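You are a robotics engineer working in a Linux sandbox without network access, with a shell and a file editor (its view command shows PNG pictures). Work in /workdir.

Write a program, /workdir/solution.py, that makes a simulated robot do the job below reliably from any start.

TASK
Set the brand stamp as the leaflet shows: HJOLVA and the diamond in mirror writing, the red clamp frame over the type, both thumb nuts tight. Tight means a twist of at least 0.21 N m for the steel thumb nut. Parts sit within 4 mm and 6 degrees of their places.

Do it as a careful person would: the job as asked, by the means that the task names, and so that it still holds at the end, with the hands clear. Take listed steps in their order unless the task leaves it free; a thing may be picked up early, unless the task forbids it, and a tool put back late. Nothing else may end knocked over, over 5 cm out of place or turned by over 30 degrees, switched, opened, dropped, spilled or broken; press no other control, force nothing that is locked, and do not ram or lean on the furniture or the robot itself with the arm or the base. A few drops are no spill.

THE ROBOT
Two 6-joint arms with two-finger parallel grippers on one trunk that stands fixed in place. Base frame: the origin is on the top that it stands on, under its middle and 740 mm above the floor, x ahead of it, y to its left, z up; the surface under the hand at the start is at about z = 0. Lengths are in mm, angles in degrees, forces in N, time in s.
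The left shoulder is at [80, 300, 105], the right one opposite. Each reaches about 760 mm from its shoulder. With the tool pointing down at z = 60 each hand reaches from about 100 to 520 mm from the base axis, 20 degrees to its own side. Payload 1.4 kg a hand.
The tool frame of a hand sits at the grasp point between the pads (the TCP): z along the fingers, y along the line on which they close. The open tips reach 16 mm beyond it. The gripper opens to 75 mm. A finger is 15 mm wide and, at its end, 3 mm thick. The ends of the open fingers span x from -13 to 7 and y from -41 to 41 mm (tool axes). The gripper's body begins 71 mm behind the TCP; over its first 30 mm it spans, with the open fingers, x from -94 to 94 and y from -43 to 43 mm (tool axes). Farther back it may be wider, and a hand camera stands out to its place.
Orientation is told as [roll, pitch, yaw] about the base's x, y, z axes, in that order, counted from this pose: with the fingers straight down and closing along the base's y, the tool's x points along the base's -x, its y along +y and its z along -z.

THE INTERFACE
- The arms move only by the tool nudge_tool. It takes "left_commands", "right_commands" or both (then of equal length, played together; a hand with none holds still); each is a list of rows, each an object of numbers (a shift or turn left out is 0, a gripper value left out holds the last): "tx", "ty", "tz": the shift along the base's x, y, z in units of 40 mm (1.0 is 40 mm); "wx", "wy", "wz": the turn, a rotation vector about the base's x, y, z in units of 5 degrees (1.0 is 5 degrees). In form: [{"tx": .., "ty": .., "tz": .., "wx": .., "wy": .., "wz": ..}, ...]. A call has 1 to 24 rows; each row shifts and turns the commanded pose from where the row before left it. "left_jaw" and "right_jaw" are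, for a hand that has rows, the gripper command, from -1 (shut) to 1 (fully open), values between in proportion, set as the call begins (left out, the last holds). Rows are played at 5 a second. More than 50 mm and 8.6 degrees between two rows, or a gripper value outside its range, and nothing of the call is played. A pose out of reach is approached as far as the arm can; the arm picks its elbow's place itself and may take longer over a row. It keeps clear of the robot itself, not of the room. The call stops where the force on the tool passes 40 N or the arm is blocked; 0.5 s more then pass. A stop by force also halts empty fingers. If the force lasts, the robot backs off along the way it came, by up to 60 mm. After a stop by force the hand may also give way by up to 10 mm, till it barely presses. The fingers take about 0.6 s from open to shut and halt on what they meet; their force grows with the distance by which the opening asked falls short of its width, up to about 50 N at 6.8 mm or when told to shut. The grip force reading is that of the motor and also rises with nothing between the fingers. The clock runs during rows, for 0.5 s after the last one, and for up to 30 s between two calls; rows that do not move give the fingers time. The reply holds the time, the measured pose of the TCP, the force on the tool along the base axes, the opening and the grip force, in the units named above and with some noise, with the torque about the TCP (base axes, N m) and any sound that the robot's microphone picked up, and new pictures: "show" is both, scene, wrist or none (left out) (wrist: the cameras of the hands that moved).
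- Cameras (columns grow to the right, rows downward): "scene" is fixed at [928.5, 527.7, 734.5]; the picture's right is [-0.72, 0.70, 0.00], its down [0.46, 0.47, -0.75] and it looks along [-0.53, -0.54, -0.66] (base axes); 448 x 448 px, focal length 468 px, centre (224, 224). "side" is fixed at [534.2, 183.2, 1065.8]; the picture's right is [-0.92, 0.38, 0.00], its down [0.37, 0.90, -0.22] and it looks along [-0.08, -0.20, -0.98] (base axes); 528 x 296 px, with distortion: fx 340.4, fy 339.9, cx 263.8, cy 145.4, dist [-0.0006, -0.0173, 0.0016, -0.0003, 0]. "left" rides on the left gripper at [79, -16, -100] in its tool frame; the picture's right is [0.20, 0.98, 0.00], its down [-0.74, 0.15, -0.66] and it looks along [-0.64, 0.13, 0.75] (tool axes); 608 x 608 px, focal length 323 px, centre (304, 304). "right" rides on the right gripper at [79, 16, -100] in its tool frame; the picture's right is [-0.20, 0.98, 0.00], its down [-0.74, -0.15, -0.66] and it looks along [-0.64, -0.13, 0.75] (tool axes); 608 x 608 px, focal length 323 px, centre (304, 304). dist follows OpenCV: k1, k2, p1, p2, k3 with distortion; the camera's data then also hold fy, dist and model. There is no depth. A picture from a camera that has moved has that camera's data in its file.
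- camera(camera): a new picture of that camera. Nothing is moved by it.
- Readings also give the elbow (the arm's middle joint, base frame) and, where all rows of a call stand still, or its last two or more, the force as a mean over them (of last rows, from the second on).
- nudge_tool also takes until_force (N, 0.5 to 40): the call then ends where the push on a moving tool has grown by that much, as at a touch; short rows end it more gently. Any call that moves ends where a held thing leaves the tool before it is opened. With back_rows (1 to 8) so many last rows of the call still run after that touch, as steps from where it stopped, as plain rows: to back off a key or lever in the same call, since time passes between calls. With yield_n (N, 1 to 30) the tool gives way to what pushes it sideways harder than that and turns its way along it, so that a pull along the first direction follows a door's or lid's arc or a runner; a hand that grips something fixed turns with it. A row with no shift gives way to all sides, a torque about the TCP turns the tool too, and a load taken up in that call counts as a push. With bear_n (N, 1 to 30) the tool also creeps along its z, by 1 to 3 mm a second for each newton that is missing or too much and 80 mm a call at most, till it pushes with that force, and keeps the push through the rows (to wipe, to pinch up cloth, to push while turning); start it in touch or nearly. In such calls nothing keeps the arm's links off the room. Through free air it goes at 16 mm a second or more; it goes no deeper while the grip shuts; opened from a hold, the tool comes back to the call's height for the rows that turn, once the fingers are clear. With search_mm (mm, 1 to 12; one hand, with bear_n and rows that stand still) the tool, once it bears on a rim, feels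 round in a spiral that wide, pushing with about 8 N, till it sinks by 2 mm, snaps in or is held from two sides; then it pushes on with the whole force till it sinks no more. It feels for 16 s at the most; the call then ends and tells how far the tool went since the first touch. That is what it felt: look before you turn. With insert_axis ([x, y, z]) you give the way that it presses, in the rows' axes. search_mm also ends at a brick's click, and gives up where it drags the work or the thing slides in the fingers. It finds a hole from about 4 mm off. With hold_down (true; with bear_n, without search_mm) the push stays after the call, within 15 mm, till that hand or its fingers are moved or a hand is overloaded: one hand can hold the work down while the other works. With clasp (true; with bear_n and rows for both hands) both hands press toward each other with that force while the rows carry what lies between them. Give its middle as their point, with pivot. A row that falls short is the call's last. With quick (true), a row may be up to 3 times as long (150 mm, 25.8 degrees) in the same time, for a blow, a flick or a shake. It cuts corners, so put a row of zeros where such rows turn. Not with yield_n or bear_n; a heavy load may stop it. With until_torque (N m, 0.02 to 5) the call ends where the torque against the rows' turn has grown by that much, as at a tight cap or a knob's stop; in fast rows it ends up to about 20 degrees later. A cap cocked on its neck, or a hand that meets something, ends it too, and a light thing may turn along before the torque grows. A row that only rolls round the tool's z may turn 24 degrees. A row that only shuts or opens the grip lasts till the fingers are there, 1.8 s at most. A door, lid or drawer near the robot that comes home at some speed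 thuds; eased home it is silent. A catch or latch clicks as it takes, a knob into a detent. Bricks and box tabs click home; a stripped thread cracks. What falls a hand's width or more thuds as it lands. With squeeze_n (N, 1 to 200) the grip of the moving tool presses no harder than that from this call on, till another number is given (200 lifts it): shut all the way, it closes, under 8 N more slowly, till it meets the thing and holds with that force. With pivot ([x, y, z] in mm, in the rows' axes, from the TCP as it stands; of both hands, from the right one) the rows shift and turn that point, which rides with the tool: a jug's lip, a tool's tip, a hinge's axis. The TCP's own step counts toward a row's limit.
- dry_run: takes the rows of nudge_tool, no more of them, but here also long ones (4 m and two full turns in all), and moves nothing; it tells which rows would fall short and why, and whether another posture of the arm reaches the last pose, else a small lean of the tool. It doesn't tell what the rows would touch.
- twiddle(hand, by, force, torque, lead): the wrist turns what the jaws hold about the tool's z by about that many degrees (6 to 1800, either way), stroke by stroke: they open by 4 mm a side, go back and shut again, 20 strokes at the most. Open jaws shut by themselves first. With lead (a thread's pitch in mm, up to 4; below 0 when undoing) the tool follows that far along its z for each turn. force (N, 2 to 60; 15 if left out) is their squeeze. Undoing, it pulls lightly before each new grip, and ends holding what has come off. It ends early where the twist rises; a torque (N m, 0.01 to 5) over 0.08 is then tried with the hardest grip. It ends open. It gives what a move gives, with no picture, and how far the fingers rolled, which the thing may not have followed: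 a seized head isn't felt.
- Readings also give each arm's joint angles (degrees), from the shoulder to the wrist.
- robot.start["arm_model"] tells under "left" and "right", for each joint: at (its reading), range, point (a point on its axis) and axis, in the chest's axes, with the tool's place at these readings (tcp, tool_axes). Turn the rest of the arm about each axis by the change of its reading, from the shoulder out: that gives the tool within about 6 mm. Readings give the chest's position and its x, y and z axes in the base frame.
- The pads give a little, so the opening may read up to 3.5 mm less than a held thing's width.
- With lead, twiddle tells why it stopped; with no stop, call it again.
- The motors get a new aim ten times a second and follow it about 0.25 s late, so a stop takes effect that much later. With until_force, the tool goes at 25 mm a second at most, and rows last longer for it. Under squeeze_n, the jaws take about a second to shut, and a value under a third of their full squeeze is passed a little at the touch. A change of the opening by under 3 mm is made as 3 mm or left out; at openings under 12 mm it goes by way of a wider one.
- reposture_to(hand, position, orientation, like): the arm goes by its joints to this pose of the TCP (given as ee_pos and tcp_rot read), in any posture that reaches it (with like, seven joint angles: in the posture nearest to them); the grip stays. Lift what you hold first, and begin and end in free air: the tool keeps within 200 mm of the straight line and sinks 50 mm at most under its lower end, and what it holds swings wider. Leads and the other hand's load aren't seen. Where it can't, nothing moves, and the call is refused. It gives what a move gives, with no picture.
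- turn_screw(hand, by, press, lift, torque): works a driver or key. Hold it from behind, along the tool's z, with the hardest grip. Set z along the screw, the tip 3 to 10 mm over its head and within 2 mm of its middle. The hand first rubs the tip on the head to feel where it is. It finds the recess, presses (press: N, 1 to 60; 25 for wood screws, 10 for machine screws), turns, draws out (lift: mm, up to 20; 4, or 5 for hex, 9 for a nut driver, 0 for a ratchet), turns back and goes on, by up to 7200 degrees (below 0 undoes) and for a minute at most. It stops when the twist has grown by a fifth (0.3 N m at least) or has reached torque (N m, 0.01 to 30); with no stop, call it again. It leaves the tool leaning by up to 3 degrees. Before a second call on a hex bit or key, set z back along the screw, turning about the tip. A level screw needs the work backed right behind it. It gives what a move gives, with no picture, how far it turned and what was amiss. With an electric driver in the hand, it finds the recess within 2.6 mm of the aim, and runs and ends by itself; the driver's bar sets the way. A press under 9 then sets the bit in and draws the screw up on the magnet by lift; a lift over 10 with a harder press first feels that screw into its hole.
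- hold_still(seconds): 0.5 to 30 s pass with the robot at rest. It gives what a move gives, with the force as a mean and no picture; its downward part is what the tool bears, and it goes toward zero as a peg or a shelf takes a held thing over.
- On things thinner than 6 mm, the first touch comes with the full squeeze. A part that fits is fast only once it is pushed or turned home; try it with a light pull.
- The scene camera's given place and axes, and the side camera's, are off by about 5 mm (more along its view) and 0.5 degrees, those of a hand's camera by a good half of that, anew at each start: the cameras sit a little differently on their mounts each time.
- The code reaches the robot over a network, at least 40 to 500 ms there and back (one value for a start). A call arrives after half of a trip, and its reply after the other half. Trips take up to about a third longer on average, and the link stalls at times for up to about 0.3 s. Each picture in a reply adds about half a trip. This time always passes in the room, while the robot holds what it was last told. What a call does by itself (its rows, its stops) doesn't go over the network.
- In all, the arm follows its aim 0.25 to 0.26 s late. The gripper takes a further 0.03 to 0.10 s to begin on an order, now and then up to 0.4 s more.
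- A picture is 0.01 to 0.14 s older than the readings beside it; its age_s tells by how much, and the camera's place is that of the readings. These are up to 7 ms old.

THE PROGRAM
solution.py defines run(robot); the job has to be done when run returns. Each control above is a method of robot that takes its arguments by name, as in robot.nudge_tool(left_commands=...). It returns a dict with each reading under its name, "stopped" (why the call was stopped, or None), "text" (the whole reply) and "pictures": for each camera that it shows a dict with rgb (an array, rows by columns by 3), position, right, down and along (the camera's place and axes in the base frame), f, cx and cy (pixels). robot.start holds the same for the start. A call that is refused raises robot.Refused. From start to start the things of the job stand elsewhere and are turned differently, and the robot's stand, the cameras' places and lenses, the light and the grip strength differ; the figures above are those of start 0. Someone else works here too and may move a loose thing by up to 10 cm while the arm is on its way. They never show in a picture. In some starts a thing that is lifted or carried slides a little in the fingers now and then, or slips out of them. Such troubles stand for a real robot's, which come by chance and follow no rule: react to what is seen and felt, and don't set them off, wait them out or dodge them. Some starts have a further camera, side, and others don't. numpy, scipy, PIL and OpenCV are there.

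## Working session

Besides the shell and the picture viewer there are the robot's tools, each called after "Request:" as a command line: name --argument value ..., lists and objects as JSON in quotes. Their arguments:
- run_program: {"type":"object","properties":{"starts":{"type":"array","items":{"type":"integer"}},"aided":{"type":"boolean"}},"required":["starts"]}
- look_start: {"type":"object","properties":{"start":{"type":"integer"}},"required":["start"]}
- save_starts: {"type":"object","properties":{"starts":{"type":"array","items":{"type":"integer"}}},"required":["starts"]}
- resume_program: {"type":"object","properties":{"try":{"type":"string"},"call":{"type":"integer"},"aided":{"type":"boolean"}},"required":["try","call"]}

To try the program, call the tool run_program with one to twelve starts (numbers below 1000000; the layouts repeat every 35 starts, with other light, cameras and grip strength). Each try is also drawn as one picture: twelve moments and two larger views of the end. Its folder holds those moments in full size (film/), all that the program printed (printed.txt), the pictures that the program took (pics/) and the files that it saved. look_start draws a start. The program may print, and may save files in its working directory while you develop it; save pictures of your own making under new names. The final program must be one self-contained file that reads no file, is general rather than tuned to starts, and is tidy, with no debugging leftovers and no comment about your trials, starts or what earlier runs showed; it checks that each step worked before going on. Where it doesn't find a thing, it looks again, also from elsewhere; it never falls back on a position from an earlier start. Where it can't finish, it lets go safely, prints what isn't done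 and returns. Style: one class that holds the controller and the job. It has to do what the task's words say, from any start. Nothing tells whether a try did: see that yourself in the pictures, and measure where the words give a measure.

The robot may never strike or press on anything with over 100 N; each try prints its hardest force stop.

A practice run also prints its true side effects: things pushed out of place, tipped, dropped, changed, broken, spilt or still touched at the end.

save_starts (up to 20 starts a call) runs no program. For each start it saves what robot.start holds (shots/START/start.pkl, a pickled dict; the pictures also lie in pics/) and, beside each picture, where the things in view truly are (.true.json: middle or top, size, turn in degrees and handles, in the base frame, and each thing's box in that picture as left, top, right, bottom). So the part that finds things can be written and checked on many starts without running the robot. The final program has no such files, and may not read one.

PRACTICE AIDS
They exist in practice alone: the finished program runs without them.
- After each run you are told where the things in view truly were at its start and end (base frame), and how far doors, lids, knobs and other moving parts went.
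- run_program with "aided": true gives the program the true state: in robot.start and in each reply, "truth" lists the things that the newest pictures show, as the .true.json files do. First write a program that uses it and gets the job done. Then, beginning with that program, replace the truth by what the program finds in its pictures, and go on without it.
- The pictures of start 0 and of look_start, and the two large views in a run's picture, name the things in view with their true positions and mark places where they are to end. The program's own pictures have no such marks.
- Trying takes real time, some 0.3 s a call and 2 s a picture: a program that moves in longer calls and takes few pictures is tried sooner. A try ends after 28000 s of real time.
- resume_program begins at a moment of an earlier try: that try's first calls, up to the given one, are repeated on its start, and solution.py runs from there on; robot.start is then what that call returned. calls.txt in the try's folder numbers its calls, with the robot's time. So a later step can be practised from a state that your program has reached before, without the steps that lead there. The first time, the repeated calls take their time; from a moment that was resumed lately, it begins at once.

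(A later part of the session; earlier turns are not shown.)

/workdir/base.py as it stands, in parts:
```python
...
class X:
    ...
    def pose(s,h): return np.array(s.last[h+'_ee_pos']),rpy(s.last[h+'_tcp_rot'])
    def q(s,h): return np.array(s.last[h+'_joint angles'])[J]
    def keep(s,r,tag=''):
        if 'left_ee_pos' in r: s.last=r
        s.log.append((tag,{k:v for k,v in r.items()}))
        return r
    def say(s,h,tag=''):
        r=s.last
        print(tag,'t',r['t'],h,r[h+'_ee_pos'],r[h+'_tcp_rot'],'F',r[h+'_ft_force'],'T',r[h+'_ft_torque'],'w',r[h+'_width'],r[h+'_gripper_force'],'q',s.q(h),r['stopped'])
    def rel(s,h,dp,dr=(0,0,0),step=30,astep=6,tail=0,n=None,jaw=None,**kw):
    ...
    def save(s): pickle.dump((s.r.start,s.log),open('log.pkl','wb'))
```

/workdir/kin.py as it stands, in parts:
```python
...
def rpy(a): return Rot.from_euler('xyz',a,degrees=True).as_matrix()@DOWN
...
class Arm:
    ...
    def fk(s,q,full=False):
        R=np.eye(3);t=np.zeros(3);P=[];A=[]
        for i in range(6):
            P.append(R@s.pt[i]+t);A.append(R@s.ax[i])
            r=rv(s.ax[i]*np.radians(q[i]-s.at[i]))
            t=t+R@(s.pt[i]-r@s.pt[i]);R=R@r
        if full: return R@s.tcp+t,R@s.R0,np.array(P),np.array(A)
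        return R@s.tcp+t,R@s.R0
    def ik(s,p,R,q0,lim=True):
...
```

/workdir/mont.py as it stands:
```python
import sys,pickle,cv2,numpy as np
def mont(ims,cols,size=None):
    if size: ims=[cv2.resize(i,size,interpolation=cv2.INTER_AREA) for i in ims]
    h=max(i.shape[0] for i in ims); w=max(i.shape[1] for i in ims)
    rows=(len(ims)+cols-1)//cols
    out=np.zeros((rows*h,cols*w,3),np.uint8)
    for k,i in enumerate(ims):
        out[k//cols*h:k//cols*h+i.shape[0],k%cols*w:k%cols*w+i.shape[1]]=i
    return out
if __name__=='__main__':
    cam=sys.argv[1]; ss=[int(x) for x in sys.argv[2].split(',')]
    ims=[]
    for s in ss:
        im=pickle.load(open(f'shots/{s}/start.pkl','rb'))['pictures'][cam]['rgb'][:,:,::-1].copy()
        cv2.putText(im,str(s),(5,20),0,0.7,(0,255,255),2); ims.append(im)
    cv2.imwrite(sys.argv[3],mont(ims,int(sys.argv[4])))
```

```bash
cd /workdir; ls -R runs/004_start6 | head -80; cat runs/004_start6/printed.txt | cut -c1-700 | head -5; cat runs/004_start6/calls.txt | cut -c1-200 | head
```

```text
runs/004_start6:
calls.txt
film
film.png
log.pkl
pics
printed.txt
solution.py

runs/004_start6/film:
00_0s.png
01_5s.png
02_5s.png
03_10s.png
04_18s.png
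05_24s.png
06_24s.png
07_30s.png
08_37s.png
09_42s.png
10_42s.png
11_43s.png

runs/004_start6/pics:
000_left.json
000_left.png
000_right.json
000_right.png
000_scene.json
000_scene.png
000_side.json
000_side.png
003_left.json
003_left.png
006_left.json
006_left.png
008_left.json
008_left.png
010_left.json
010_left.png
013_left.json
013_left.png
015_left.json
015_left.png
018_left.json
018_left.png
020_left.json
020_left.png
023_left.json
023_left.png
027_left.json
027_left.png
029_left.json
029_left.png
032_left.json
032_left.png
034_left.json
034_left.png
037_left.json
037_left.png
 t 0.0 left [397.1, 293.5, 112.7] [-0.9, 0.7, 0.4] F [-0.3, 0.7, -0.5] T [0.06, -0.02, 0.03] w 75.0 0.1 q [ 0.6 25.1 76.8 78.8 89.1  1. ] None
{'stopped': None, 'text': 'left hand would fall short: row 1 (row 1: joint 4 at its end (1 is at the shoulder); short by 343.0 mm and 0.0 degrees; no clear posture reaches the last pose from here)', 'left hand would fall short': 'row 1 (row 1: joint 4 at its end (1 is at the shoulder); short by 343.0 mm and 0.0 degrees; no clear posture reaches the last pose from here)', 'truth': [{'name': 'stamp chase', 'centre': [380.0, 50.0, 20.0], 'size': [284.0, 76.0, 39.0], 'yaw': -90.0, 'tilt': 0, 'foot_top_z': [0.0, 39.0]}, {'name': 'diamond type', 'centre': [266.0, -260.0, 18.0], 'size': [18.0, 34.0, 36.0], 'yaw': -70.0, 'tilt': 0, 'foot_top_z': [0.0, 36.0]}, {'name': 'letter a type', 'centre': [434
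up t 2.1 left [329.7, 296.3, 222.5] [-0.8, -24.8, 0.6] F [0.2, 0.2, 2.6] T [-0.04, -0.02, 0.01] w 75.0 0.0 q [ 0.4 -9.9 91.8 73.3 89.6  1. ] None
{'stopped': None, 'text': 'taken', 'taken': '', 'truth': [{'name': 'stamp chase', 'centre': [380.0, 50.0, 20.0], 'size': [284.0, 76.0, 39.0], 'yaw': -90.0, 'tilt': 0, 'foot_top_z': [0.0, 39.0]}, {'name': 'diamond type', 'centre': [266.0, -260.0, 18.0], 'size': [18.0, 34.0, 36.0], 'yaw': -70.0, 'tilt': 0, 'foot_top_z': [0.0, 36.0]}, {'name': 'letter a type', 'centre': [434.0, -257.0, 18.0], 'size': [29.0, 34.0, 36.0], 'yaw': 130.0, 'tilt': 0, 'foot_top_z': [0.0, 36.0]}, {'name': 'letter v type', 'centre': [295.0, 182.0, 18.0], 'size': [26.0, 34.0, 36.0], 'yaw': 155.0, 'tilt': 0, 'foot_top_z': [0.0, 36.0]}, {'name': 'letter l type', 'centre': [332.0, -306.0, 18.0], 'size': [22.0, 34.0, 36.0], 
look t 5.3 left [488.0, 178.1, 103.0] [1.2, -33.1, -1.7] F [-2.7, 0.4, -0.8] T [0.01, 0.07, -0.06] w 75.0 0.0 q [ 18.3  18.6  91.1  38.7 100.1  14.1] None
1 0.2 s dry_run
2 2.1 s nudge_tool
3 2.4 s camera
4 5.3 s nudge_tool
5 5.6 s camera
6 7.7 s nudge_tool
7 8.1 s camera
8 10.1 s nudge_tool
9 10.4 s camera
10 12.4 s nudge_tool
```

```bash
cd /workdir; cat > m.py <<'E'
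import sys,cv2
from mont import mont
# m.py out cols scale files...
out,cols,sc=sys.argv[1],int(sys.argv[2]),float(sys.argv[3])
ims=[]
for f in sys.argv[4:]:
    im=cv2.imread(f); im=cv2.resize(im,None,fx=sc,fy=sc,interpolation=cv2.INTER_CUBIC if sc>1 else cv2.INTER_AREA)
    cv2.putText(im,f.split('/')[-1][:-4],(5,18),0,0.55,(0,255,255),2); ims.append(im)
cv2.imwrite(out,mont(ims,cols))
E
P=runs/004_start6/pics; python3 m.py v/a.png 2 1.5 $P/006_left.png $P/008_left.png $P/010_left.png $P/013_left.png
```

```text
(no output)
```

View /workdir/v/a.png

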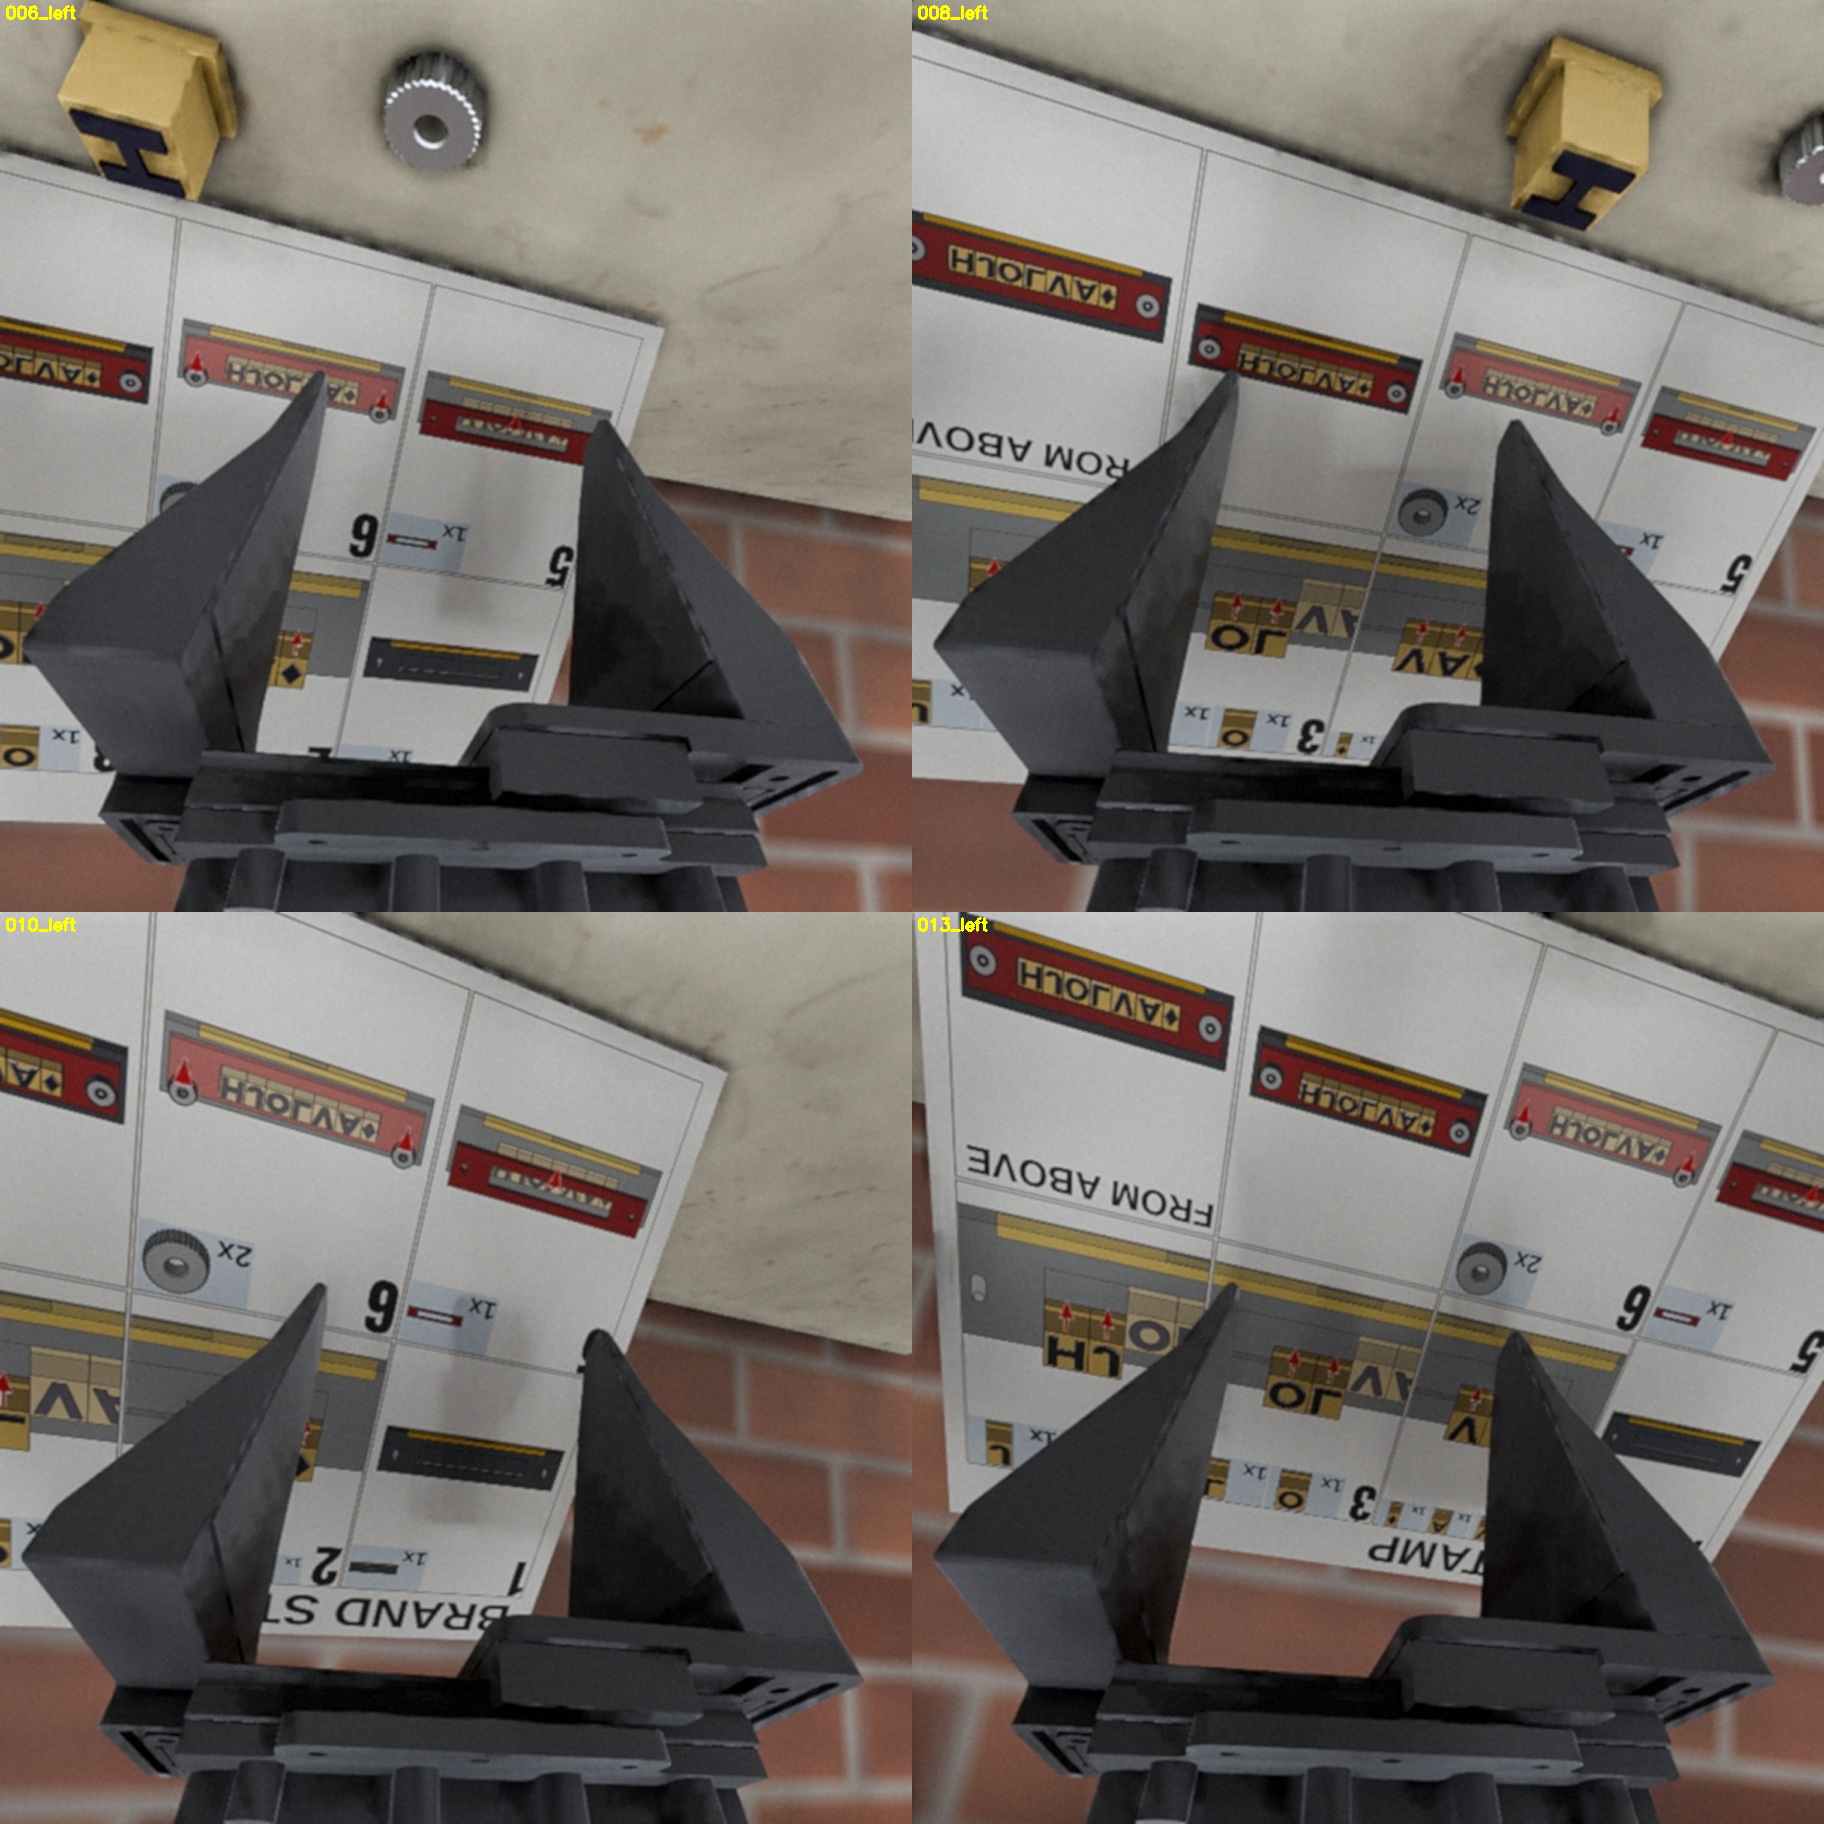

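```bash
cd /workdir; P=runs/004_start6/pics; python3 m.py v/a.png 3 1.0 $P/015_left.png $P/018_left.png $P/020_left.png $P/023_left.png $P/027_left.png $P/029_left.png $P/032_left.png $P/034_left.png $P/037_left.png
```

```text
(no output)
```

View /workdir/v/a.png

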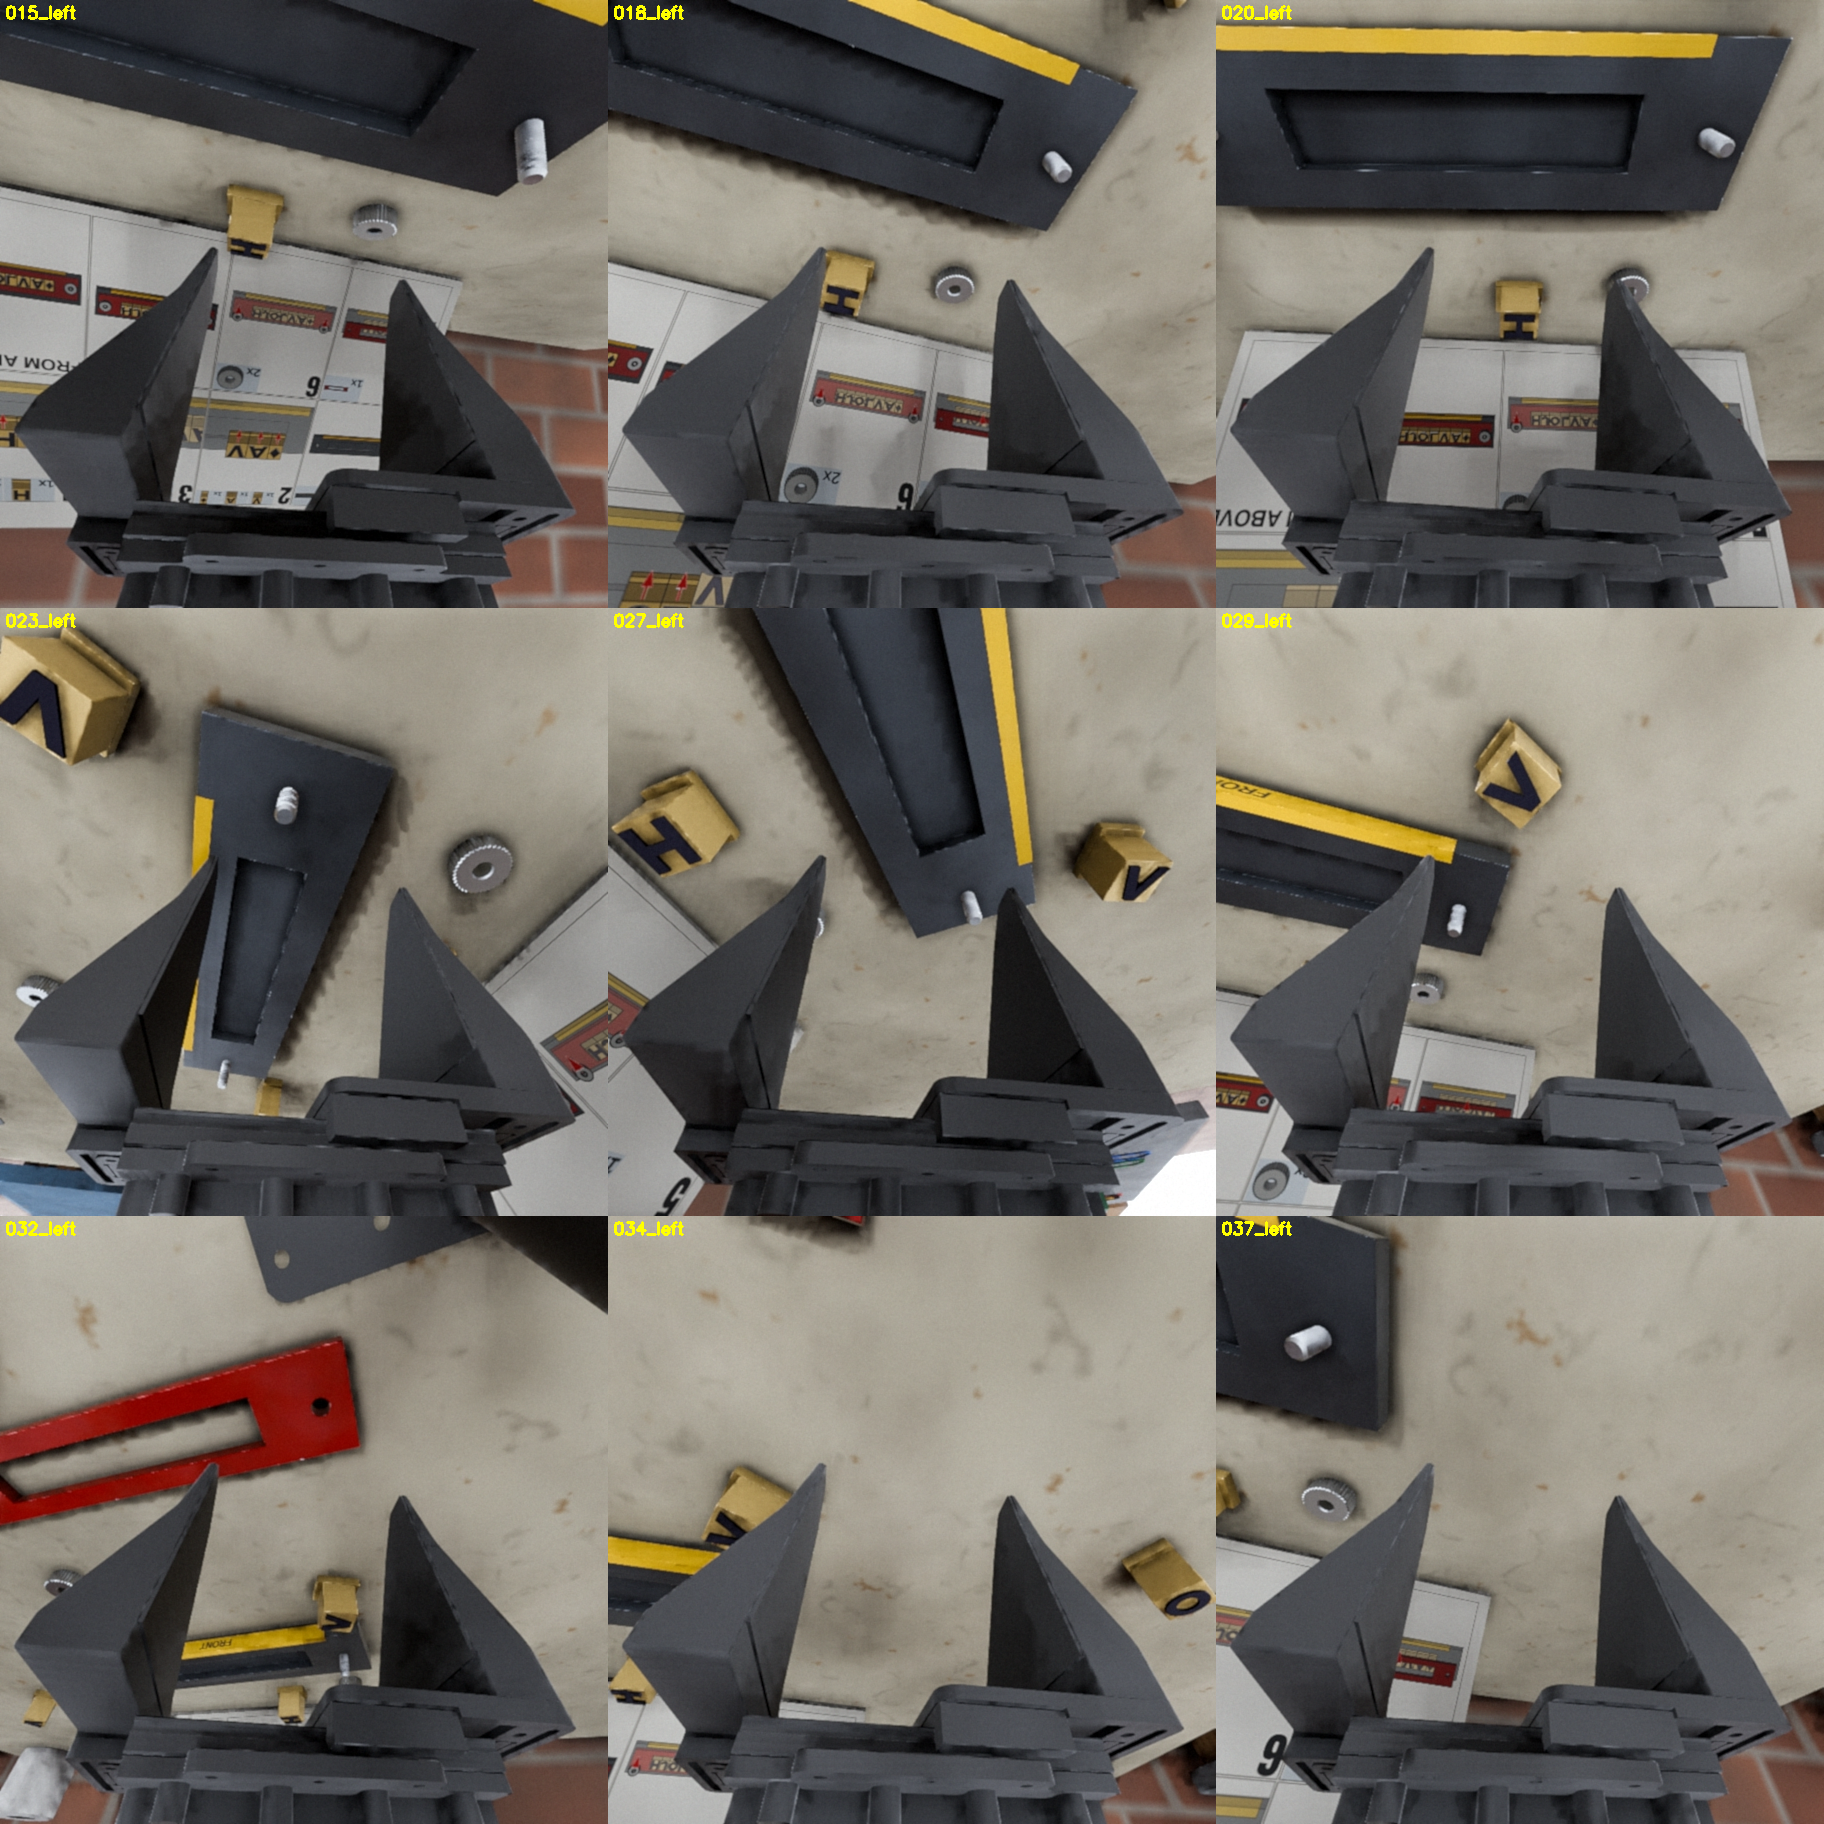

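```bash
cd /workdir; cat > e2.py <<'E'
def run(robot):
    x=X(robot)
    h='left'; a=x.arm[h]
    rec=[]
    def setc(q,n=None,tail=0,tag=''):
        nonlocal qc
        p0,R0=a.fk(qc);p1,R1=a.fk(q)
        r=x.rel(h,p1-p0,np.degrees(Rot.from_matrix(R1@R0.T).as_rotvec()),n=n,tail=tail)
        qc=np.array(q); note(tag)
    def note(tag):
        p,R=x.pose(h); qm,e=a.ik(p,R,x.q(h))
        rec.append((tag,x.last['t'],qc.copy(),qm,x.q(h),x.last[h+'_ft_force'],x.last[h+'_ft_torque']))
    for P,e in (([380,200,120],[0,0,-60]),([250,300,120],[0,0,0]),([480,100,120],[0,-25,0])):
        r=x.keep(robot.reposture_to(hand=h,position=P,orientation=e)); x.say(h,'rep')
        if P[0]==380: print(r['text'])
        qc,_=a.ik(np.array(P,float),rpy(e),x.q(h)); note('rep')
        x.keep(robot.hold_still(seconds=1)); note('hold1')
        x.keep(robot.hold_still(seconds=5)); note('hold5')
        sg=np.array([1,-1,1,-1,1,1.])
        for d,n in ((1,8),(-1,14),(1,12)):
            for k in range(n): setc(qc+d*.3*sg,1,tag='step')
            x.keep(robot.hold_still(seconds=1)); note('hold1')
            x.keep(robot.hold_still(seconds=5)); note('hold5')
        for d,n in ((-4,1),(4,1),(-4,4),(4,4),(-4,12),(4,12)):
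            setc(qc+d*sg*np.array([1,.5,1,.5,.5,.5]),n,tag=f'big{n}'); x.keep(robot.hold_still(seconds=.5)); note('hold.5')
    pickle.dump(rec,open('rec.pkl','wb'))
    x.save()
E
cat kin.py base.py e2.py > solution.py
```

```text
(no output)
```

Request:
run_program --starts '[6,41]'

```text
start 6: the program ran to its end; ended at 266 s after 165 calls; force stops 0; side effects: none; picture: runs/005_start6/film.png
truly, at the start (base frame, mm): stamp chase middle [380.0, 50.0, 20.0], turned -90.0 degrees; diamond type middle [266.0, -260.0, 18.0], turned -70.0 degrees; letter a type middle [434.0, -257.0, 18.0], turned 130.0 degrees; letter v type middle [295.0, 182.0, 18.0], turned 155.0 degrees; letter l type middle [332.0, -306.0, 18.0], turned -96.0 degrees; letter o type middle [292.0, 436.0, 18.0], turned 149.0 degrees; letter j type middle [429.0, -143.0, 18.0], turned 175.0 degrees; letter h type middle [494.0, 80.0, 18.0], turned -2.0 degrees; clamp frame middle [136.0, 90.0, 5.0], turned -92.0 degrees; steel thumb nut middle [482.0, 158.0, 6.0], turned -22.0 degrees; steel thumb nut middle [229.0, -32.0, 6.0], turned 117.0 degrees; leaflet middle [638.0, 63.0, 133.0], turned -93.0 degrees; trial roll middle [690.0, -500.0, 49.0], turned -130.0 degrees
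truly, at the end (base frame, mm): stamp chase middle [380.0, 50.0, 20.0], turned -90.0 degrees; diamond type middle [266.0, -260.0, 18.0], turned -70.0 degrees; letter a type middle [434.0, -257.0, 18.0], turned 130.0 degrees; letter v type middle [295.0, 182.0, 18.0], turned 155.0 degrees; letter l type middle [332.0, -306.0, 18.0], turned -96.0 degrees; letter o type middle [292.0, 436.0, 18.0], turned 149.0 degrees; letter j type middle [429.0, -143.0, 18.0], turned 175.0 degrees; letter h type middle [494.0, 80.0, 18.0], turned -2.0 degrees; clamp frame middle [136.0, 90.0, 5.0], turned -92.0 degrees; steel thumb nut middle [482.0, 158.0, 6.0], turned -22.0 degrees; steel thumb nut middle [229.0, -32.0, 6.0], turned 117.0 degrees; leaflet middle [638.0, 63.0, 133.0], turned -93.0 degrees; trial roll middle [690.0, -500.0, 49.0], turned -130.0 degrees
rep t 1.1 left [378.5, 193.1, 115.3] [-0.8, 0.4, -56.3] F [3.3, -1.5, 1.8] T [0.01, -0.01, 0.01] w 75.0 0.0 q [ 22.5  22.9  79.2  78.6  89.5 -33.7] None
t: 1.1
left_ee_pos: [378.5, 193.1, 115.3]
left_tcp_rot: [-0.8, 0.4, -56.3]
left_ft_force: [3.3, -1.5, 1.8]
left_ft_torque: [0.01, -0.01, 0.01]
left_width: 75.0
left_gripper_force: 0.0
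left_joint angles: [22.5, 22.9, 0.0, 79.2, 78.6, 89.5, -33.7]
left_elbow: [173.0, 252.9, 348.1]
right_ee_pos: [397.6, -293.2, 121.3]
right_tcp_rot: [0.9, 1.2, -0.4]
right_ft_force: [0.0, -0.2, -0.8]
right_ft_torque: [-0.02, 0.02, -0.06]
right_width: 75.0
right_gripper_force: 0.0
right_joint angles: [0.6, 25.9, 0.0, 73.8, 81.6, 89.1, 1.0]
right_elbow: [194.9, -299.0, 343.1]
chest position: [0.1, -0.2, 104.9]
chest axes: [[1.0, 0.0, 0.0], [0.0, 1.0, 0.0], [0.0, 0.0, 1.0]]
rep t 89.5 left [250.0, 304.0, 123.6] [0.9, 0.2, -3.5] F [1.8, -0.7, 0.2] T [0.04, 0.04, -0.04] w 75.0 0.0 q [  0.3  -8.2 112.6  75.8  90.9  -3.1] None
rep t 178.5 left [470.1, 98.8, 118.2] [-0.2, -23.3, -2.4] F [-3.9, 3.1, -2.8] T [-0.02, 0.05, -0.03] w 75.0 0.1 q [27.4 30.8 67.1 60.6 99.4 23.1] None

start 41: the program ran to its end; ended at 216 s after 165 calls; force stops 0; side effects: none; picture: runs/005_start41/film.png
truly, at the start (base frame, mm): stamp chase middle [380.0, 50.0, 20.0], turned -90.0 degrees; diamond type middle [266.0, -260.0, 18.0], turned -70.0 degrees; letter a type middle [434.0, -257.0, 18.0], turned 130.0 degrees; letter v type middle [295.0, 182.0, 18.0], turned 155.0 degrees; letter l type middle [332.0, -306.0, 18.0], turned -96.0 degrees; letter o type middle [292.0, 436.0, 18.0], turned 149.0 degrees; letter j type middle [429.0, -143.0, 18.0], turned 175.0 degrees; letter h type middle [494.0, 80.0, 18.0], turned -2.0 degrees; clamp frame middle [136.0, 90.0, 5.0], turned -92.0 degrees; steel thumb nut middle [482.0, 158.0, 6.0], turned -22.0 degrees; steel thumb nut middle [229.0, -32.0, 6.0], turned 117.0 degrees; leaflet middle [638.0, 63.0, 133.0], turned -93.0 degrees; trial roll middle [690.0, -500.0, 49.0], turned -130.0 degrees
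truly, at the end (base frame, mm): stamp chase middle [380.0, 50.0, 20.0], turned -90.0 degrees; diamond type middle [266.0, -260.0, 18.0], turned -70.0 degrees; letter a type middle [434.0, -257.0, 18.0], turned 130.0 degrees; letter v type middle [295.0, 182.0, 18.0], turned 155.0 degrees; letter l type middle [332.0, -306.0, 18.0], turned -96.0 degrees; letter o type middle [292.0, 436.0, 18.0], turned 149.0 degrees; letter j type middle [429.0, -143.0, 18.0], turned 175.0 degrees; letter h type middle [494.0, 80.0, 18.0], turned -2.0 degrees; clamp frame middle [136.0, 90.0, 5.0], turned -92.0 degrees; steel thumb nut middle [482.0, 158.0, 6.0], turned -22.0 degrees; steel thumb nut middle [229.0, -32.0, 6.0], turned 117.0 degrees; leaflet middle [638.0, 63.0, 133.0], turned -93.0 degrees; trial roll middle [690.0, -500.0, 49.0], turned -130.0 degrees
rep t 1.0 left [378.6, 193.0, 115.1] [-0.9, 0.4, -56.3] F [3.8, -2.7, 2.2] T [0.01, -0.03, 0.04] w 75.1 0.1 q [ 22.5  23.   79.1  78.7  89.5 -33.8] None
t: 1.0
left_ee_pos: [378.6, 193.0, 115.1]
left_tcp_rot: [-0.9, 0.4, -56.3]
left_ft_force: [3.8, -2.7, 2.2]
left_ft_torque: [0.01, -0.03, 0.04]
left_width: 75.1
left_gripper_force: 0.1
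left_joint angles: [22.5, 23.0, 0.0, 79.1, 78.7, 89.5, -33.8]
left_elbow: [174.0, 253.1, 348.1]
right_ee_pos: [397.5, -292.9, 121.5]
right_tcp_rot: [0.9, 1.2, -0.4]
right_ft_force: [-0.1, 0.2, 0.6]
right_ft_torque: [-0.01, 0.02, -0.03]
right_width: 75.1
right_gripper_force: 0.1
right_joint angles: [0.6, 25.9, 0.0, 73.8, 81.6, 89.1, 1.0]
right_elbow: [194.9, -298.9, 342.9]
chest position: [-0.0, 0.0, 105.0]
chest axes: [[1.0, 0.0, 0.0], [0.0, 1.0, 0.0], [0.0, 0.0, 1.0]]
rep t 72.8 left [251.1, 304.7, 123.9] [0.8, 0.0, -3.3] F [0.5, -0.8, 0.5] T [0.06, 0.01, -0.06] w 75.1 0.0 q [ 1.000e-01 -8.200e+00  1.125e+02  7.570e+01  9.080e+01 -3.200e+00] None
rep t 145.3 left [470.6, 98.9, 118.5] [-0.2, -23.4, -2.2] F [-4.8, 2.6, -1.7] T [-0.01, 0.07, -0.03] w 75.1 0.2 q [27.4 30.9 67.  60.7 99.5 23.3] None
```

```bash
cd /workdir; ls runs
```

```text
003_start7
004_start6
005_start41
005_start6
```

```bash
cd /workdir; python3 - <<'E'
import pickle,numpy as np
np.set_printoptions(precision=2,suppress=True,linewidth=170,floatmode='fixed',sign=' ')
rec=pickle.load(open('runs/005_start6/rec.pkl','rb'))
q0=rec[0][2]
for i,(tag,t,qc,qm,qr,F,T) in enumerate(rec[:55]):
    print(f'{tag:7s}{t:6.1f}',qc-q0,qm-q0,'c-m',qc-qm)
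for f in ('runs/005_start6/rec.pkl','runs/005_start41/rec.pkl'):
  rec=pickle.load(open(f,'rb'))
  for i,(tag,t,qc,qm,qr,F,T) in enumerate(rec):
    if tag=='hold5': print(i,qc,'c-m',qc-qm)
E
```

```text
rep       1.1 [ 0.00  0.00  0.00  0.00  0.00  0.00] [ 0.52  1.42 -0.84  0.20 -0.44  4.22] c-m [-0.52 -1.42  0.84 -0.20  0.44 -4.22]
hold1     3.0 [ 0.00  0.00  0.00  0.00  0.00  0.00] [ 0.30  1.24 -0.62  0.11 -0.46  0.80] c-m [-0.30 -1.24  0.62 -0.11  0.46 -0.80]
hold5     8.8 [ 0.00  0.00  0.00  0.00  0.00  0.00] [ 0.26  1.16 -0.49  0.05 -0.46  0.75] c-m [-0.26 -1.16  0.49 -0.05  0.46 -0.75]
step      9.9 [ 0.30 -0.30  0.30 -0.30  0.30  0.30] [ 0.31  1.24 -0.52  0.16 -0.34  0.81] c-m [-0.01 -1.54  0.82 -0.46  0.64 -0.51]
step     10.9 [ 0.60 -0.60  0.60 -0.60  0.60  0.60] [ 0.52  1.03 -0.20  0.02 -0.12  0.82] c-m [ 0.08 -1.63  0.80 -0.62  0.72 -0.22]
step     12.0 [ 0.90 -0.90  0.90 -0.90  0.90  0.90] [ 0.54  0.90 -0.11 -0.09 -0.10  0.84] c-m [ 0.36 -1.80  1.01 -0.81  1.00  0.06]
step     13.1 [ 1.20 -1.20  1.20 -1.20  1.20  1.20] [ 0.97  0.05  0.82 -0.88  0.50  0.97] c-m [ 0.23 -1.25  0.38 -0.32  0.70  0.23]
step     14.2 [ 1.50 -1.50  1.50 -1.50  1.50  1.50] [ 1.03  0.02  0.85 -0.93  0.58  0.93] c-m [ 0.47 -1.52  0.65 -0.57  0.92  0.57]
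step     15.3 [ 1.80 -1.80  1.80 -1.80  1.80  1.80] [ 1.28  0.07  0.73 -0.84  0.72  0.98] c-m [ 0.52 -1.87  1.07 -0.96  1.08  0.82]
step     16.3 [ 2.10 -2.10  2.10 -2.10  2.10  2.10] [ 1.74 -0.49  1.12 -1.44  1.26  1.43] c-m [ 0.36 -1.61  0.98 -0.66  0.84  0.67]
step     17.4 [ 2.40 -2.40  2.40 -2.40  2.40  2.40] [ 1.84 -0.45  1.08 -1.42  1.41  1.63] c-m [ 0.56 -1.95  1.32 -0.98  0.99  0.77]
hold1    19.2 [ 2.40 -2.40  2.40 -2.40  2.40  2.40] [ 1.87 -0.48  1.13 -1.43  1.41  1.66] c-m [ 0.53 -1.92  1.27 -0.97  0.99  0.74]
hold5    25.1 [ 2.40 -2.40  2.40 -2.40  2.40  2.40] [ 1.93 -0.60  1.24 -1.49  1.49  1.61] c-m [ 0.47 -1.80  1.16 -0.91  0.91  0.79]
step     26.1 [ 2.10 -2.10  2.10 -2.10  2.10  2.10] [ 1.91 -0.59  1.25 -1.51  1.49  1.59] c-m [ 0.19 -1.51  0.85 -0.59  0.61  0.51]
step     27.2 [ 1.80 -1.80  1.80 -1.80  1.80  1.80] [ 1.72 -0.62  1.31 -1.48  1.41  1.60] c-m [ 0.08 -1.18  0.49 -0.32  0.39  0.20]
step     28.2 [ 1.50 -1.50  1.50 -1.50  1.50  1.50] [ 1.60 -0.65  1.36 -1.50  1.41  1.59] c-m [-0.10 -0.85  0.14 -0.00  0.09 -0.09]
step     29.3 [ 1.20 -1.20  1.20 -1.20  1.20  1.20] [ 1.57 -0.61  1.31 -1.36  1.38  1.55] c-m [-0.37 -0.59 -0.11  0.16 -0.18 -0.35]
step     30.4 [ 0.90 -0.90  0.90 -0.90  0.90  0.90] [ 1.16 -0.54  1.23 -1.36  1.24  1.45] c-m [-0.26 -0.36 -0.33  0.46 -0.34 -0.55]
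step     31.4 [ 0.60 -0.60  0.60 -0.60  0.60  0.60] [ 1.05 -0.53  1.27 -1.19  1.28  1.24] c-m [-0.45 -0.07 -0.67  0.59 -0.68 -0.64]
step     32.5 [ 0.30 -0.30  0.30 -0.30  0.30  0.30] [ 0.60 -0.56  1.26 -1.06  0.98  1.20] c-m [-0.30  0.26 -0.96  0.76 -0.68 -0.90]
step     33.5 [ 0.00  0.00  0.00  0.00  0.00  0.00] [ 0.26 -0.54  1.19 -0.77  0.66  0.75] c-m [-0.26  0.54 -1.19  0.77 -0.66 -0.75]
step     34.6 [-0.30  0.30 -0.30  0.30 -0.30 -0.30] [ 0.03 -0.56  0.70 -0.30  0.38  0.43] c-m [-0.33  0.86 -1.00  0.60 -0.68 -0.73]
step     35.7 [-0.60  0.60 -0.60  0.60 -0.60 -0.60] [-0.35 -0.54  0.65 -0.09  0.14  0.05] c-m [-0.25  1.14 -1.25  0.69 -0.74 -0.65]
step     36.8 [-0.90  0.90 -0.90  0.90 -0.90 -0.90] [-0.48 -0.07  0.17  0.40  0.01 -0.28] c-m [-0.42  0.97 -1.07  0.50 -0.91 -0.62]
step     37.8 [-1.20  1.20 -1.20  1.20 -1.20 -1.20] [-0.79 -0.06  0.12  0.41 -0.27 -0.59] c-m [-0.41  1.26 -1.32  0.79 -0.93 -0.61]
step     38.9 [-1.50  1.50 -1.50  1.50 -1.50 -1.50] [-0.94  0.43 -0.36  0.89 -0.39 -0.64] c-m [-0.56  1.07 -1.14  0.61 -1.11 -0.86]
step     39.9 [-1.80  1.80 -1.80  1.80 -1.80 -1.80] [-1.56  0.42 -0.41  1.02 -1.10 -1.17] c-m [-0.24  1.38 -1.39  0.78 -0.70 -0.63]
hold1    41.8 [-1.80  1.80 -1.80  1.80 -1.80 -1.80] [-1.61  0.45 -0.44  1.01 -1.24 -1.32] c-m [-0.19  1.35 -1.36  0.79 -0.56 -0.48]
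hold5    47.6 [-1.80  1.80 -1.80  1.80 -1.80 -1.80] [-1.67  0.56 -0.65  1.10 -1.24 -1.38] c-m [-0.13  1.24 -1.15  0.70 -0.56 -0.42]
step     48.7 [-1.50  1.50 -1.50  1.50 -1.50 -1.50] [-1.58  0.54 -0.64  1.05 -1.16 -1.29] c-m [ 0.08  0.96 -0.86  0.45 -0.34 -0.21]
step     49.7 [-1.20  1.20 -1.20  1.20 -1.20 -1.20] [-1.47  0.53 -0.68  1.10 -1.16 -1.28] c-m [ 0.27  0.67 -0.52  0.10 -0.04  0.08]
step     50.9 [-0.90  0.90 -0.90  0.90 -0.90 -0.90] [-1.38  0.48 -0.62  0.95 -1.15 -1.29] c-m [ 0.48  0.42 -0.28 -0.05  0.25  0.39]
step     51.9 [-0.60  0.60 -0.60  0.60 -0.60 -0.60] [-1.13  0.54 -0.62  0.91 -1.01 -1.24] c-m [ 0.53  0.06  0.02 -0.31  0.41  0.64]
step     53.0 [-0.30  0.30 -0.30  0.30 -0.30 -0.30] [-0.75  0.50 -0.68  0.86 -0.99 -1.15] c-m [ 0.45 -0.20  0.38 -0.56  0.69  0.85]
step     54.0 [ 0.00  0.00  0.00  0.00  0.00  0.00] [-0.35  0.44 -0.58  0.69 -0.84 -0.75] c-m [ 0.35 -0.44  0.58 -0.69  0.84  0.75]
step     55.0 [ 0.30 -0.30  0.30 -0.30  0.30  0.30] [-0.16  0.42 -0.59  0.37 -0.74 -0.36] c-m [ 0.46 -0.72  0.89 -0.67  1.04  0.66]
step     56.1 [ 0.60 -0.60  0.60 -0.60  0.60  0.60] [ 0.35  0.45 -0.42  0.09 -0.16 -0.25] c-m [ 0.25 -1.05  1.02 -0.69  0.76  0.85]
step     57.2 [ 0.90 -0.90  0.90 -0.90  0.90  0.90] [ 0.72  0.46 -0.02 -0.21  0.18  0.13] c-m [ 0.18 -1.36  0.92 -0.69  0.72  0.77]
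step     58.2 [ 1.20 -1.20  1.20 -1.20  1.20  1.20] [ 0.88  0.15  0.89 -0.84  0.40  0.48] c-m [ 0.32 -1.35  0.31 -0.36  0.80  0.72]
step     59.3 [ 1.50 -1.50  1.50 -1.50  1.50  1.50] [ 1.12  0.02  0.91 -0.94  0.50  0.82] c-m [ 0.38 -1.52  0.59 -0.56  1.00  0.68]
step     60.4 [ 1.80 -1.80  1.80 -1.80  1.80  1.80] [ 1.55  0.02  0.94 -0.96  1.00  1.24] c-m [ 0.25 -1.82  0.86 -0.84  0.80  0.56]
hold1    62.2 [ 1.80 -1.80  1.80 -1.80  1.80  1.80] [ 1.63 -0.03  1.00 -1.00  1.22  1.42] c-m [ 0.17 -1.77  0.80 -0.80  0.58  0.38]
hold5    68.1 [ 1.80 -1.80  1.80 -1.80  1.80  1.80] [ 1.68 -0.08  1.01 -0.97  1.22  1.47] c-m [ 0.12 -1.72  0.79 -0.83  0.58  0.33]
big1     69.2 [-2.20  0.20 -2.20  0.20 -0.20 -0.20] [-1.88 -0.08 -0.93 -0.74  0.81  0.73] c-m [-0.32  0.28 -1.27  0.94 -1.01 -0.93]
hold.5   70.5 [-2.20  0.20 -2.20  0.20 -0.20 -0.20] [-2.00 -0.08 -1.06 -0.50  0.50  0.51] c-m [-0.20  0.28 -1.14  0.70 -0.70 -0.71]
big1     71.6 [ 1.80 -1.80  1.80 -1.80  1.80  1.80] [ 1.54 -0.10  0.57 -0.85  0.84  1.03] c-m [ 0.26 -1.70  1.23 -0.95  0.96  0.77]
hold.5   72.9 [ 1.80 -1.80  1.80 -1.80  1.80  1.80] [ 1.62 -0.14  0.67 -1.09  1.08  1.12] c-m [ 0.18 -1.66  1.13 -0.71  0.72  0.68]
big4     74.5 [-2.20  0.20 -2.20  0.20 -0.20 -0.20] [-1.92 -0.06 -0.74 -0.69  0.63  0.68] c-m [-0.28  0.26 -1.46  0.89 -0.83 -0.88]
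hold.5   75.9 [-2.20  0.20 -2.20  0.20 -0.20 -0.20] [-1.96 -0.14 -0.68 -0.69  0.48  0.54] c-m [-0.24  0.34 -1.52  0.89 -0.68 -0.74]
big4     77.6 [ 1.80 -1.80  1.80 -1.80  1.80  1.80] [ 1.43 -0.15  0.77 -0.94  0.76  0.93] c-m [ 0.37 -1.65  1.03 -0.86  1.04  0.87]
hold.5   78.9 [ 1.80 -1.80  1.80 -1.80  1.80  1.80] [ 1.46 -0.19  0.89 -1.09  0.84  0.96] c-m [ 0.34 -1.61  0.91 -0.71  0.96  0.84]
big12    82.1 [-2.20  0.20 -2.20  0.20 -0.20 -0.20] [-1.78 -0.24 -0.59 -0.58  0.69  0.52] c-m [-0.42  0.44 -1.61  0.78 -0.89 -0.72]
hold.5   83.5 [-2.20  0.20 -2.20  0.20 -0.20 -0.20] [-1.80 -0.17 -0.80 -0.44  0.68  0.40] c-m [-0.40  0.37 -1.40  0.64 -0.88 -0.60]
big12    86.7 [ 1.80 -1.80  1.80 -1.80  1.80  1.80] [ 1.32 -0.14  0.51 -0.95  0.94  1.11] c-m [ 0.48 -1.66  1.29 -0.85  0.86  0.69]
hold.5   88.1 [ 1.80 -1.80  1.80 -1.80  1.80  1.80] [ 1.31 -0.17  0.55 -0.97  0.94  1.10] c-m [ 0.49 -1.63  1.25 -0.83  0.86  0.70]
2 [ 22.00  21.50  80.07  78.43  89.99 -38.00] c-m [-0.26 -1.16  0.49 -0.05  0.46 -0.75]
12 [ 24.40  19.10  82.47  76.03  92.39 -35.60] c-m [ 0.47 -1.80  1.16 -0.91  0.91  0.79]
28 [ 20.20  23.30  78.27  80.23  88.19 -39.80] c-m [-0.13  1.24 -1.15  0.70 -0.56 -0.42]
42 [ 23.80  19.70  81.87  76.63  91.79 -36.20] c-m [ 0.12 -1.72  0.79 -0.83  0.58  0.33]
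57 [  0.01  -8.31 113.42  74.88  90.00   0.01] c-m [-0.11 -0.05  0.60 -0.55 -0.80  0.59]
67 [  2.41 -10.71 115.82  72.48  92.40   2.41] c-m [ 0.39 -1.09  0.98 -0.73  0.96  0.99]
83 [ -1.79  -6.51 111.62  76.68  88.20  -1.79] c-m [-0.17  0.86 -1.19  0.71 -0.73 -0.47]
97 [  1.81 -10.11 115.22  73.08  91.80   1.81] c-m [ 0.25 -0.94  0.73 -0.51  0.68  0.75]
112 [  27.18   31.74   65.62   60.10  101.13   24.96] c-m [-0.18  0.88 -1.09 -0.42  1.07  0.81]
122 [  29.58   29.34   68.02   57.70  103.53   27.36] c-m [ 0.36 -1.51  0.95 -0.88  0.68  0.67]
138 [ 25.38  33.54  63.82  61.90  99.33  23.16] c-m [-0.38  1.32 -1.25  0.95 -0.83 -0.92]
152 [  28.98   29.94   67.42   58.30  102.93   26.76] c-m [ 0.29 -1.71  0.56 -0.48  0.98  0.83]
2 [ 21.99  21.51  80.07  78.42  90.00 -38.01] c-m [-0.19 -1.38  0.82 -0.31  0.47 -0.79]
12 [ 24.39  19.11  82.47  76.02  92.40 -35.61] c-m [ 0.26 -1.60  0.90 -0.77  0.61  0.48]
28 [ 20.19  23.31  78.27  80.22  88.20 -39.81] c-m [-0.19  0.99 -0.82  0.55 -0.62 -0.78]
42 [ 23.79  19.71  81.87  76.62  91.80 -36.21] c-m [ 0.24 -1.54  0.87 -0.79  0.68  0.55]
57 [  0.01  -8.32 113.44  74.87  90.00   0.00] c-m [ 0.06 -0.11  0.75 -0.63 -0.50  0.86]
67 [  2.41 -10.72 115.84  72.47  92.40   2.40] c-m [ 0.44 -1.10  1.04 -0.89  0.75  0.64]
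83 [ -1.79  -6.52 111.64  76.67  88.20  -1.80] c-m [-0.13  0.52 -0.94  0.59 -0.64 -0.53]
97 [  1.81 -10.12 115.24  73.07  91.80   1.80] c-m [ 0.22 -0.97  0.94 -0.80  0.58  0.52]
112 [  27.18   31.74   65.63   60.10  101.13   24.95] c-m [-0.20  0.73 -0.72 -0.55  0.76  0.71]
122 [  29.58   29.34   68.03   57.70  103.53   27.35] c-m [ 0.20 -1.51  1.24 -1.20  0.60  0.88]
138 [ 25.38  33.54  63.83  61.90  99.33  23.15] c-m [-0.26  1.02 -0.64  0.54 -0.56 -0.92]
152 [  28.98   29.94   67.43   58.30  102.93   26.75] c-m [ 0.39 -1.92  0.84 -0.81  0.92  0.87]
```

```bash
cd /workdir; cat > crop.py <<'E'
import sys,cv2,numpy as np
from mont import mont
# crop.py out cols size gamma file:x0,y0,x1,y1 ...
out,cols,size,g=sys.argv[1],int(sys.argv[2]),int(sys.argv[3]),float(sys.argv[4])
ims=[]
for a in sys.argv[5:]:
    f,b=a.split(':'); x0,y0,x1,y1=map(int,b.split(','))
    im=cv2.imread(f)[y0:y1,x0:x1]; s=size/max(im.shape[:2])
    im=cv2.resize(im,None,fx=s,fy=s,interpolation=cv2.INTER_CUBIC)
    im=(255*(im/255.)**g).astype(np.uint8)
    cv2.putText(im,f.split('/')[-1][:-4],(5,18),0,0.55,(0,255,255),1); ims.append(im)
cv2.imwrite(out,mont(ims,cols))
E
P=runs/004_start6/pics; python3 crop.py v/a.png 3 560 0.6 $P/015_left.png:380,0,608,228 $P/023_left.png:180,80,420,320 $P/029_left.png:140,100,380,360 $P/027_left.png:0,130,160,290 $P/023_left.png:0,0,170,170 $P/032_left.png:210,100,380,270
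```

```text
(no output)
```

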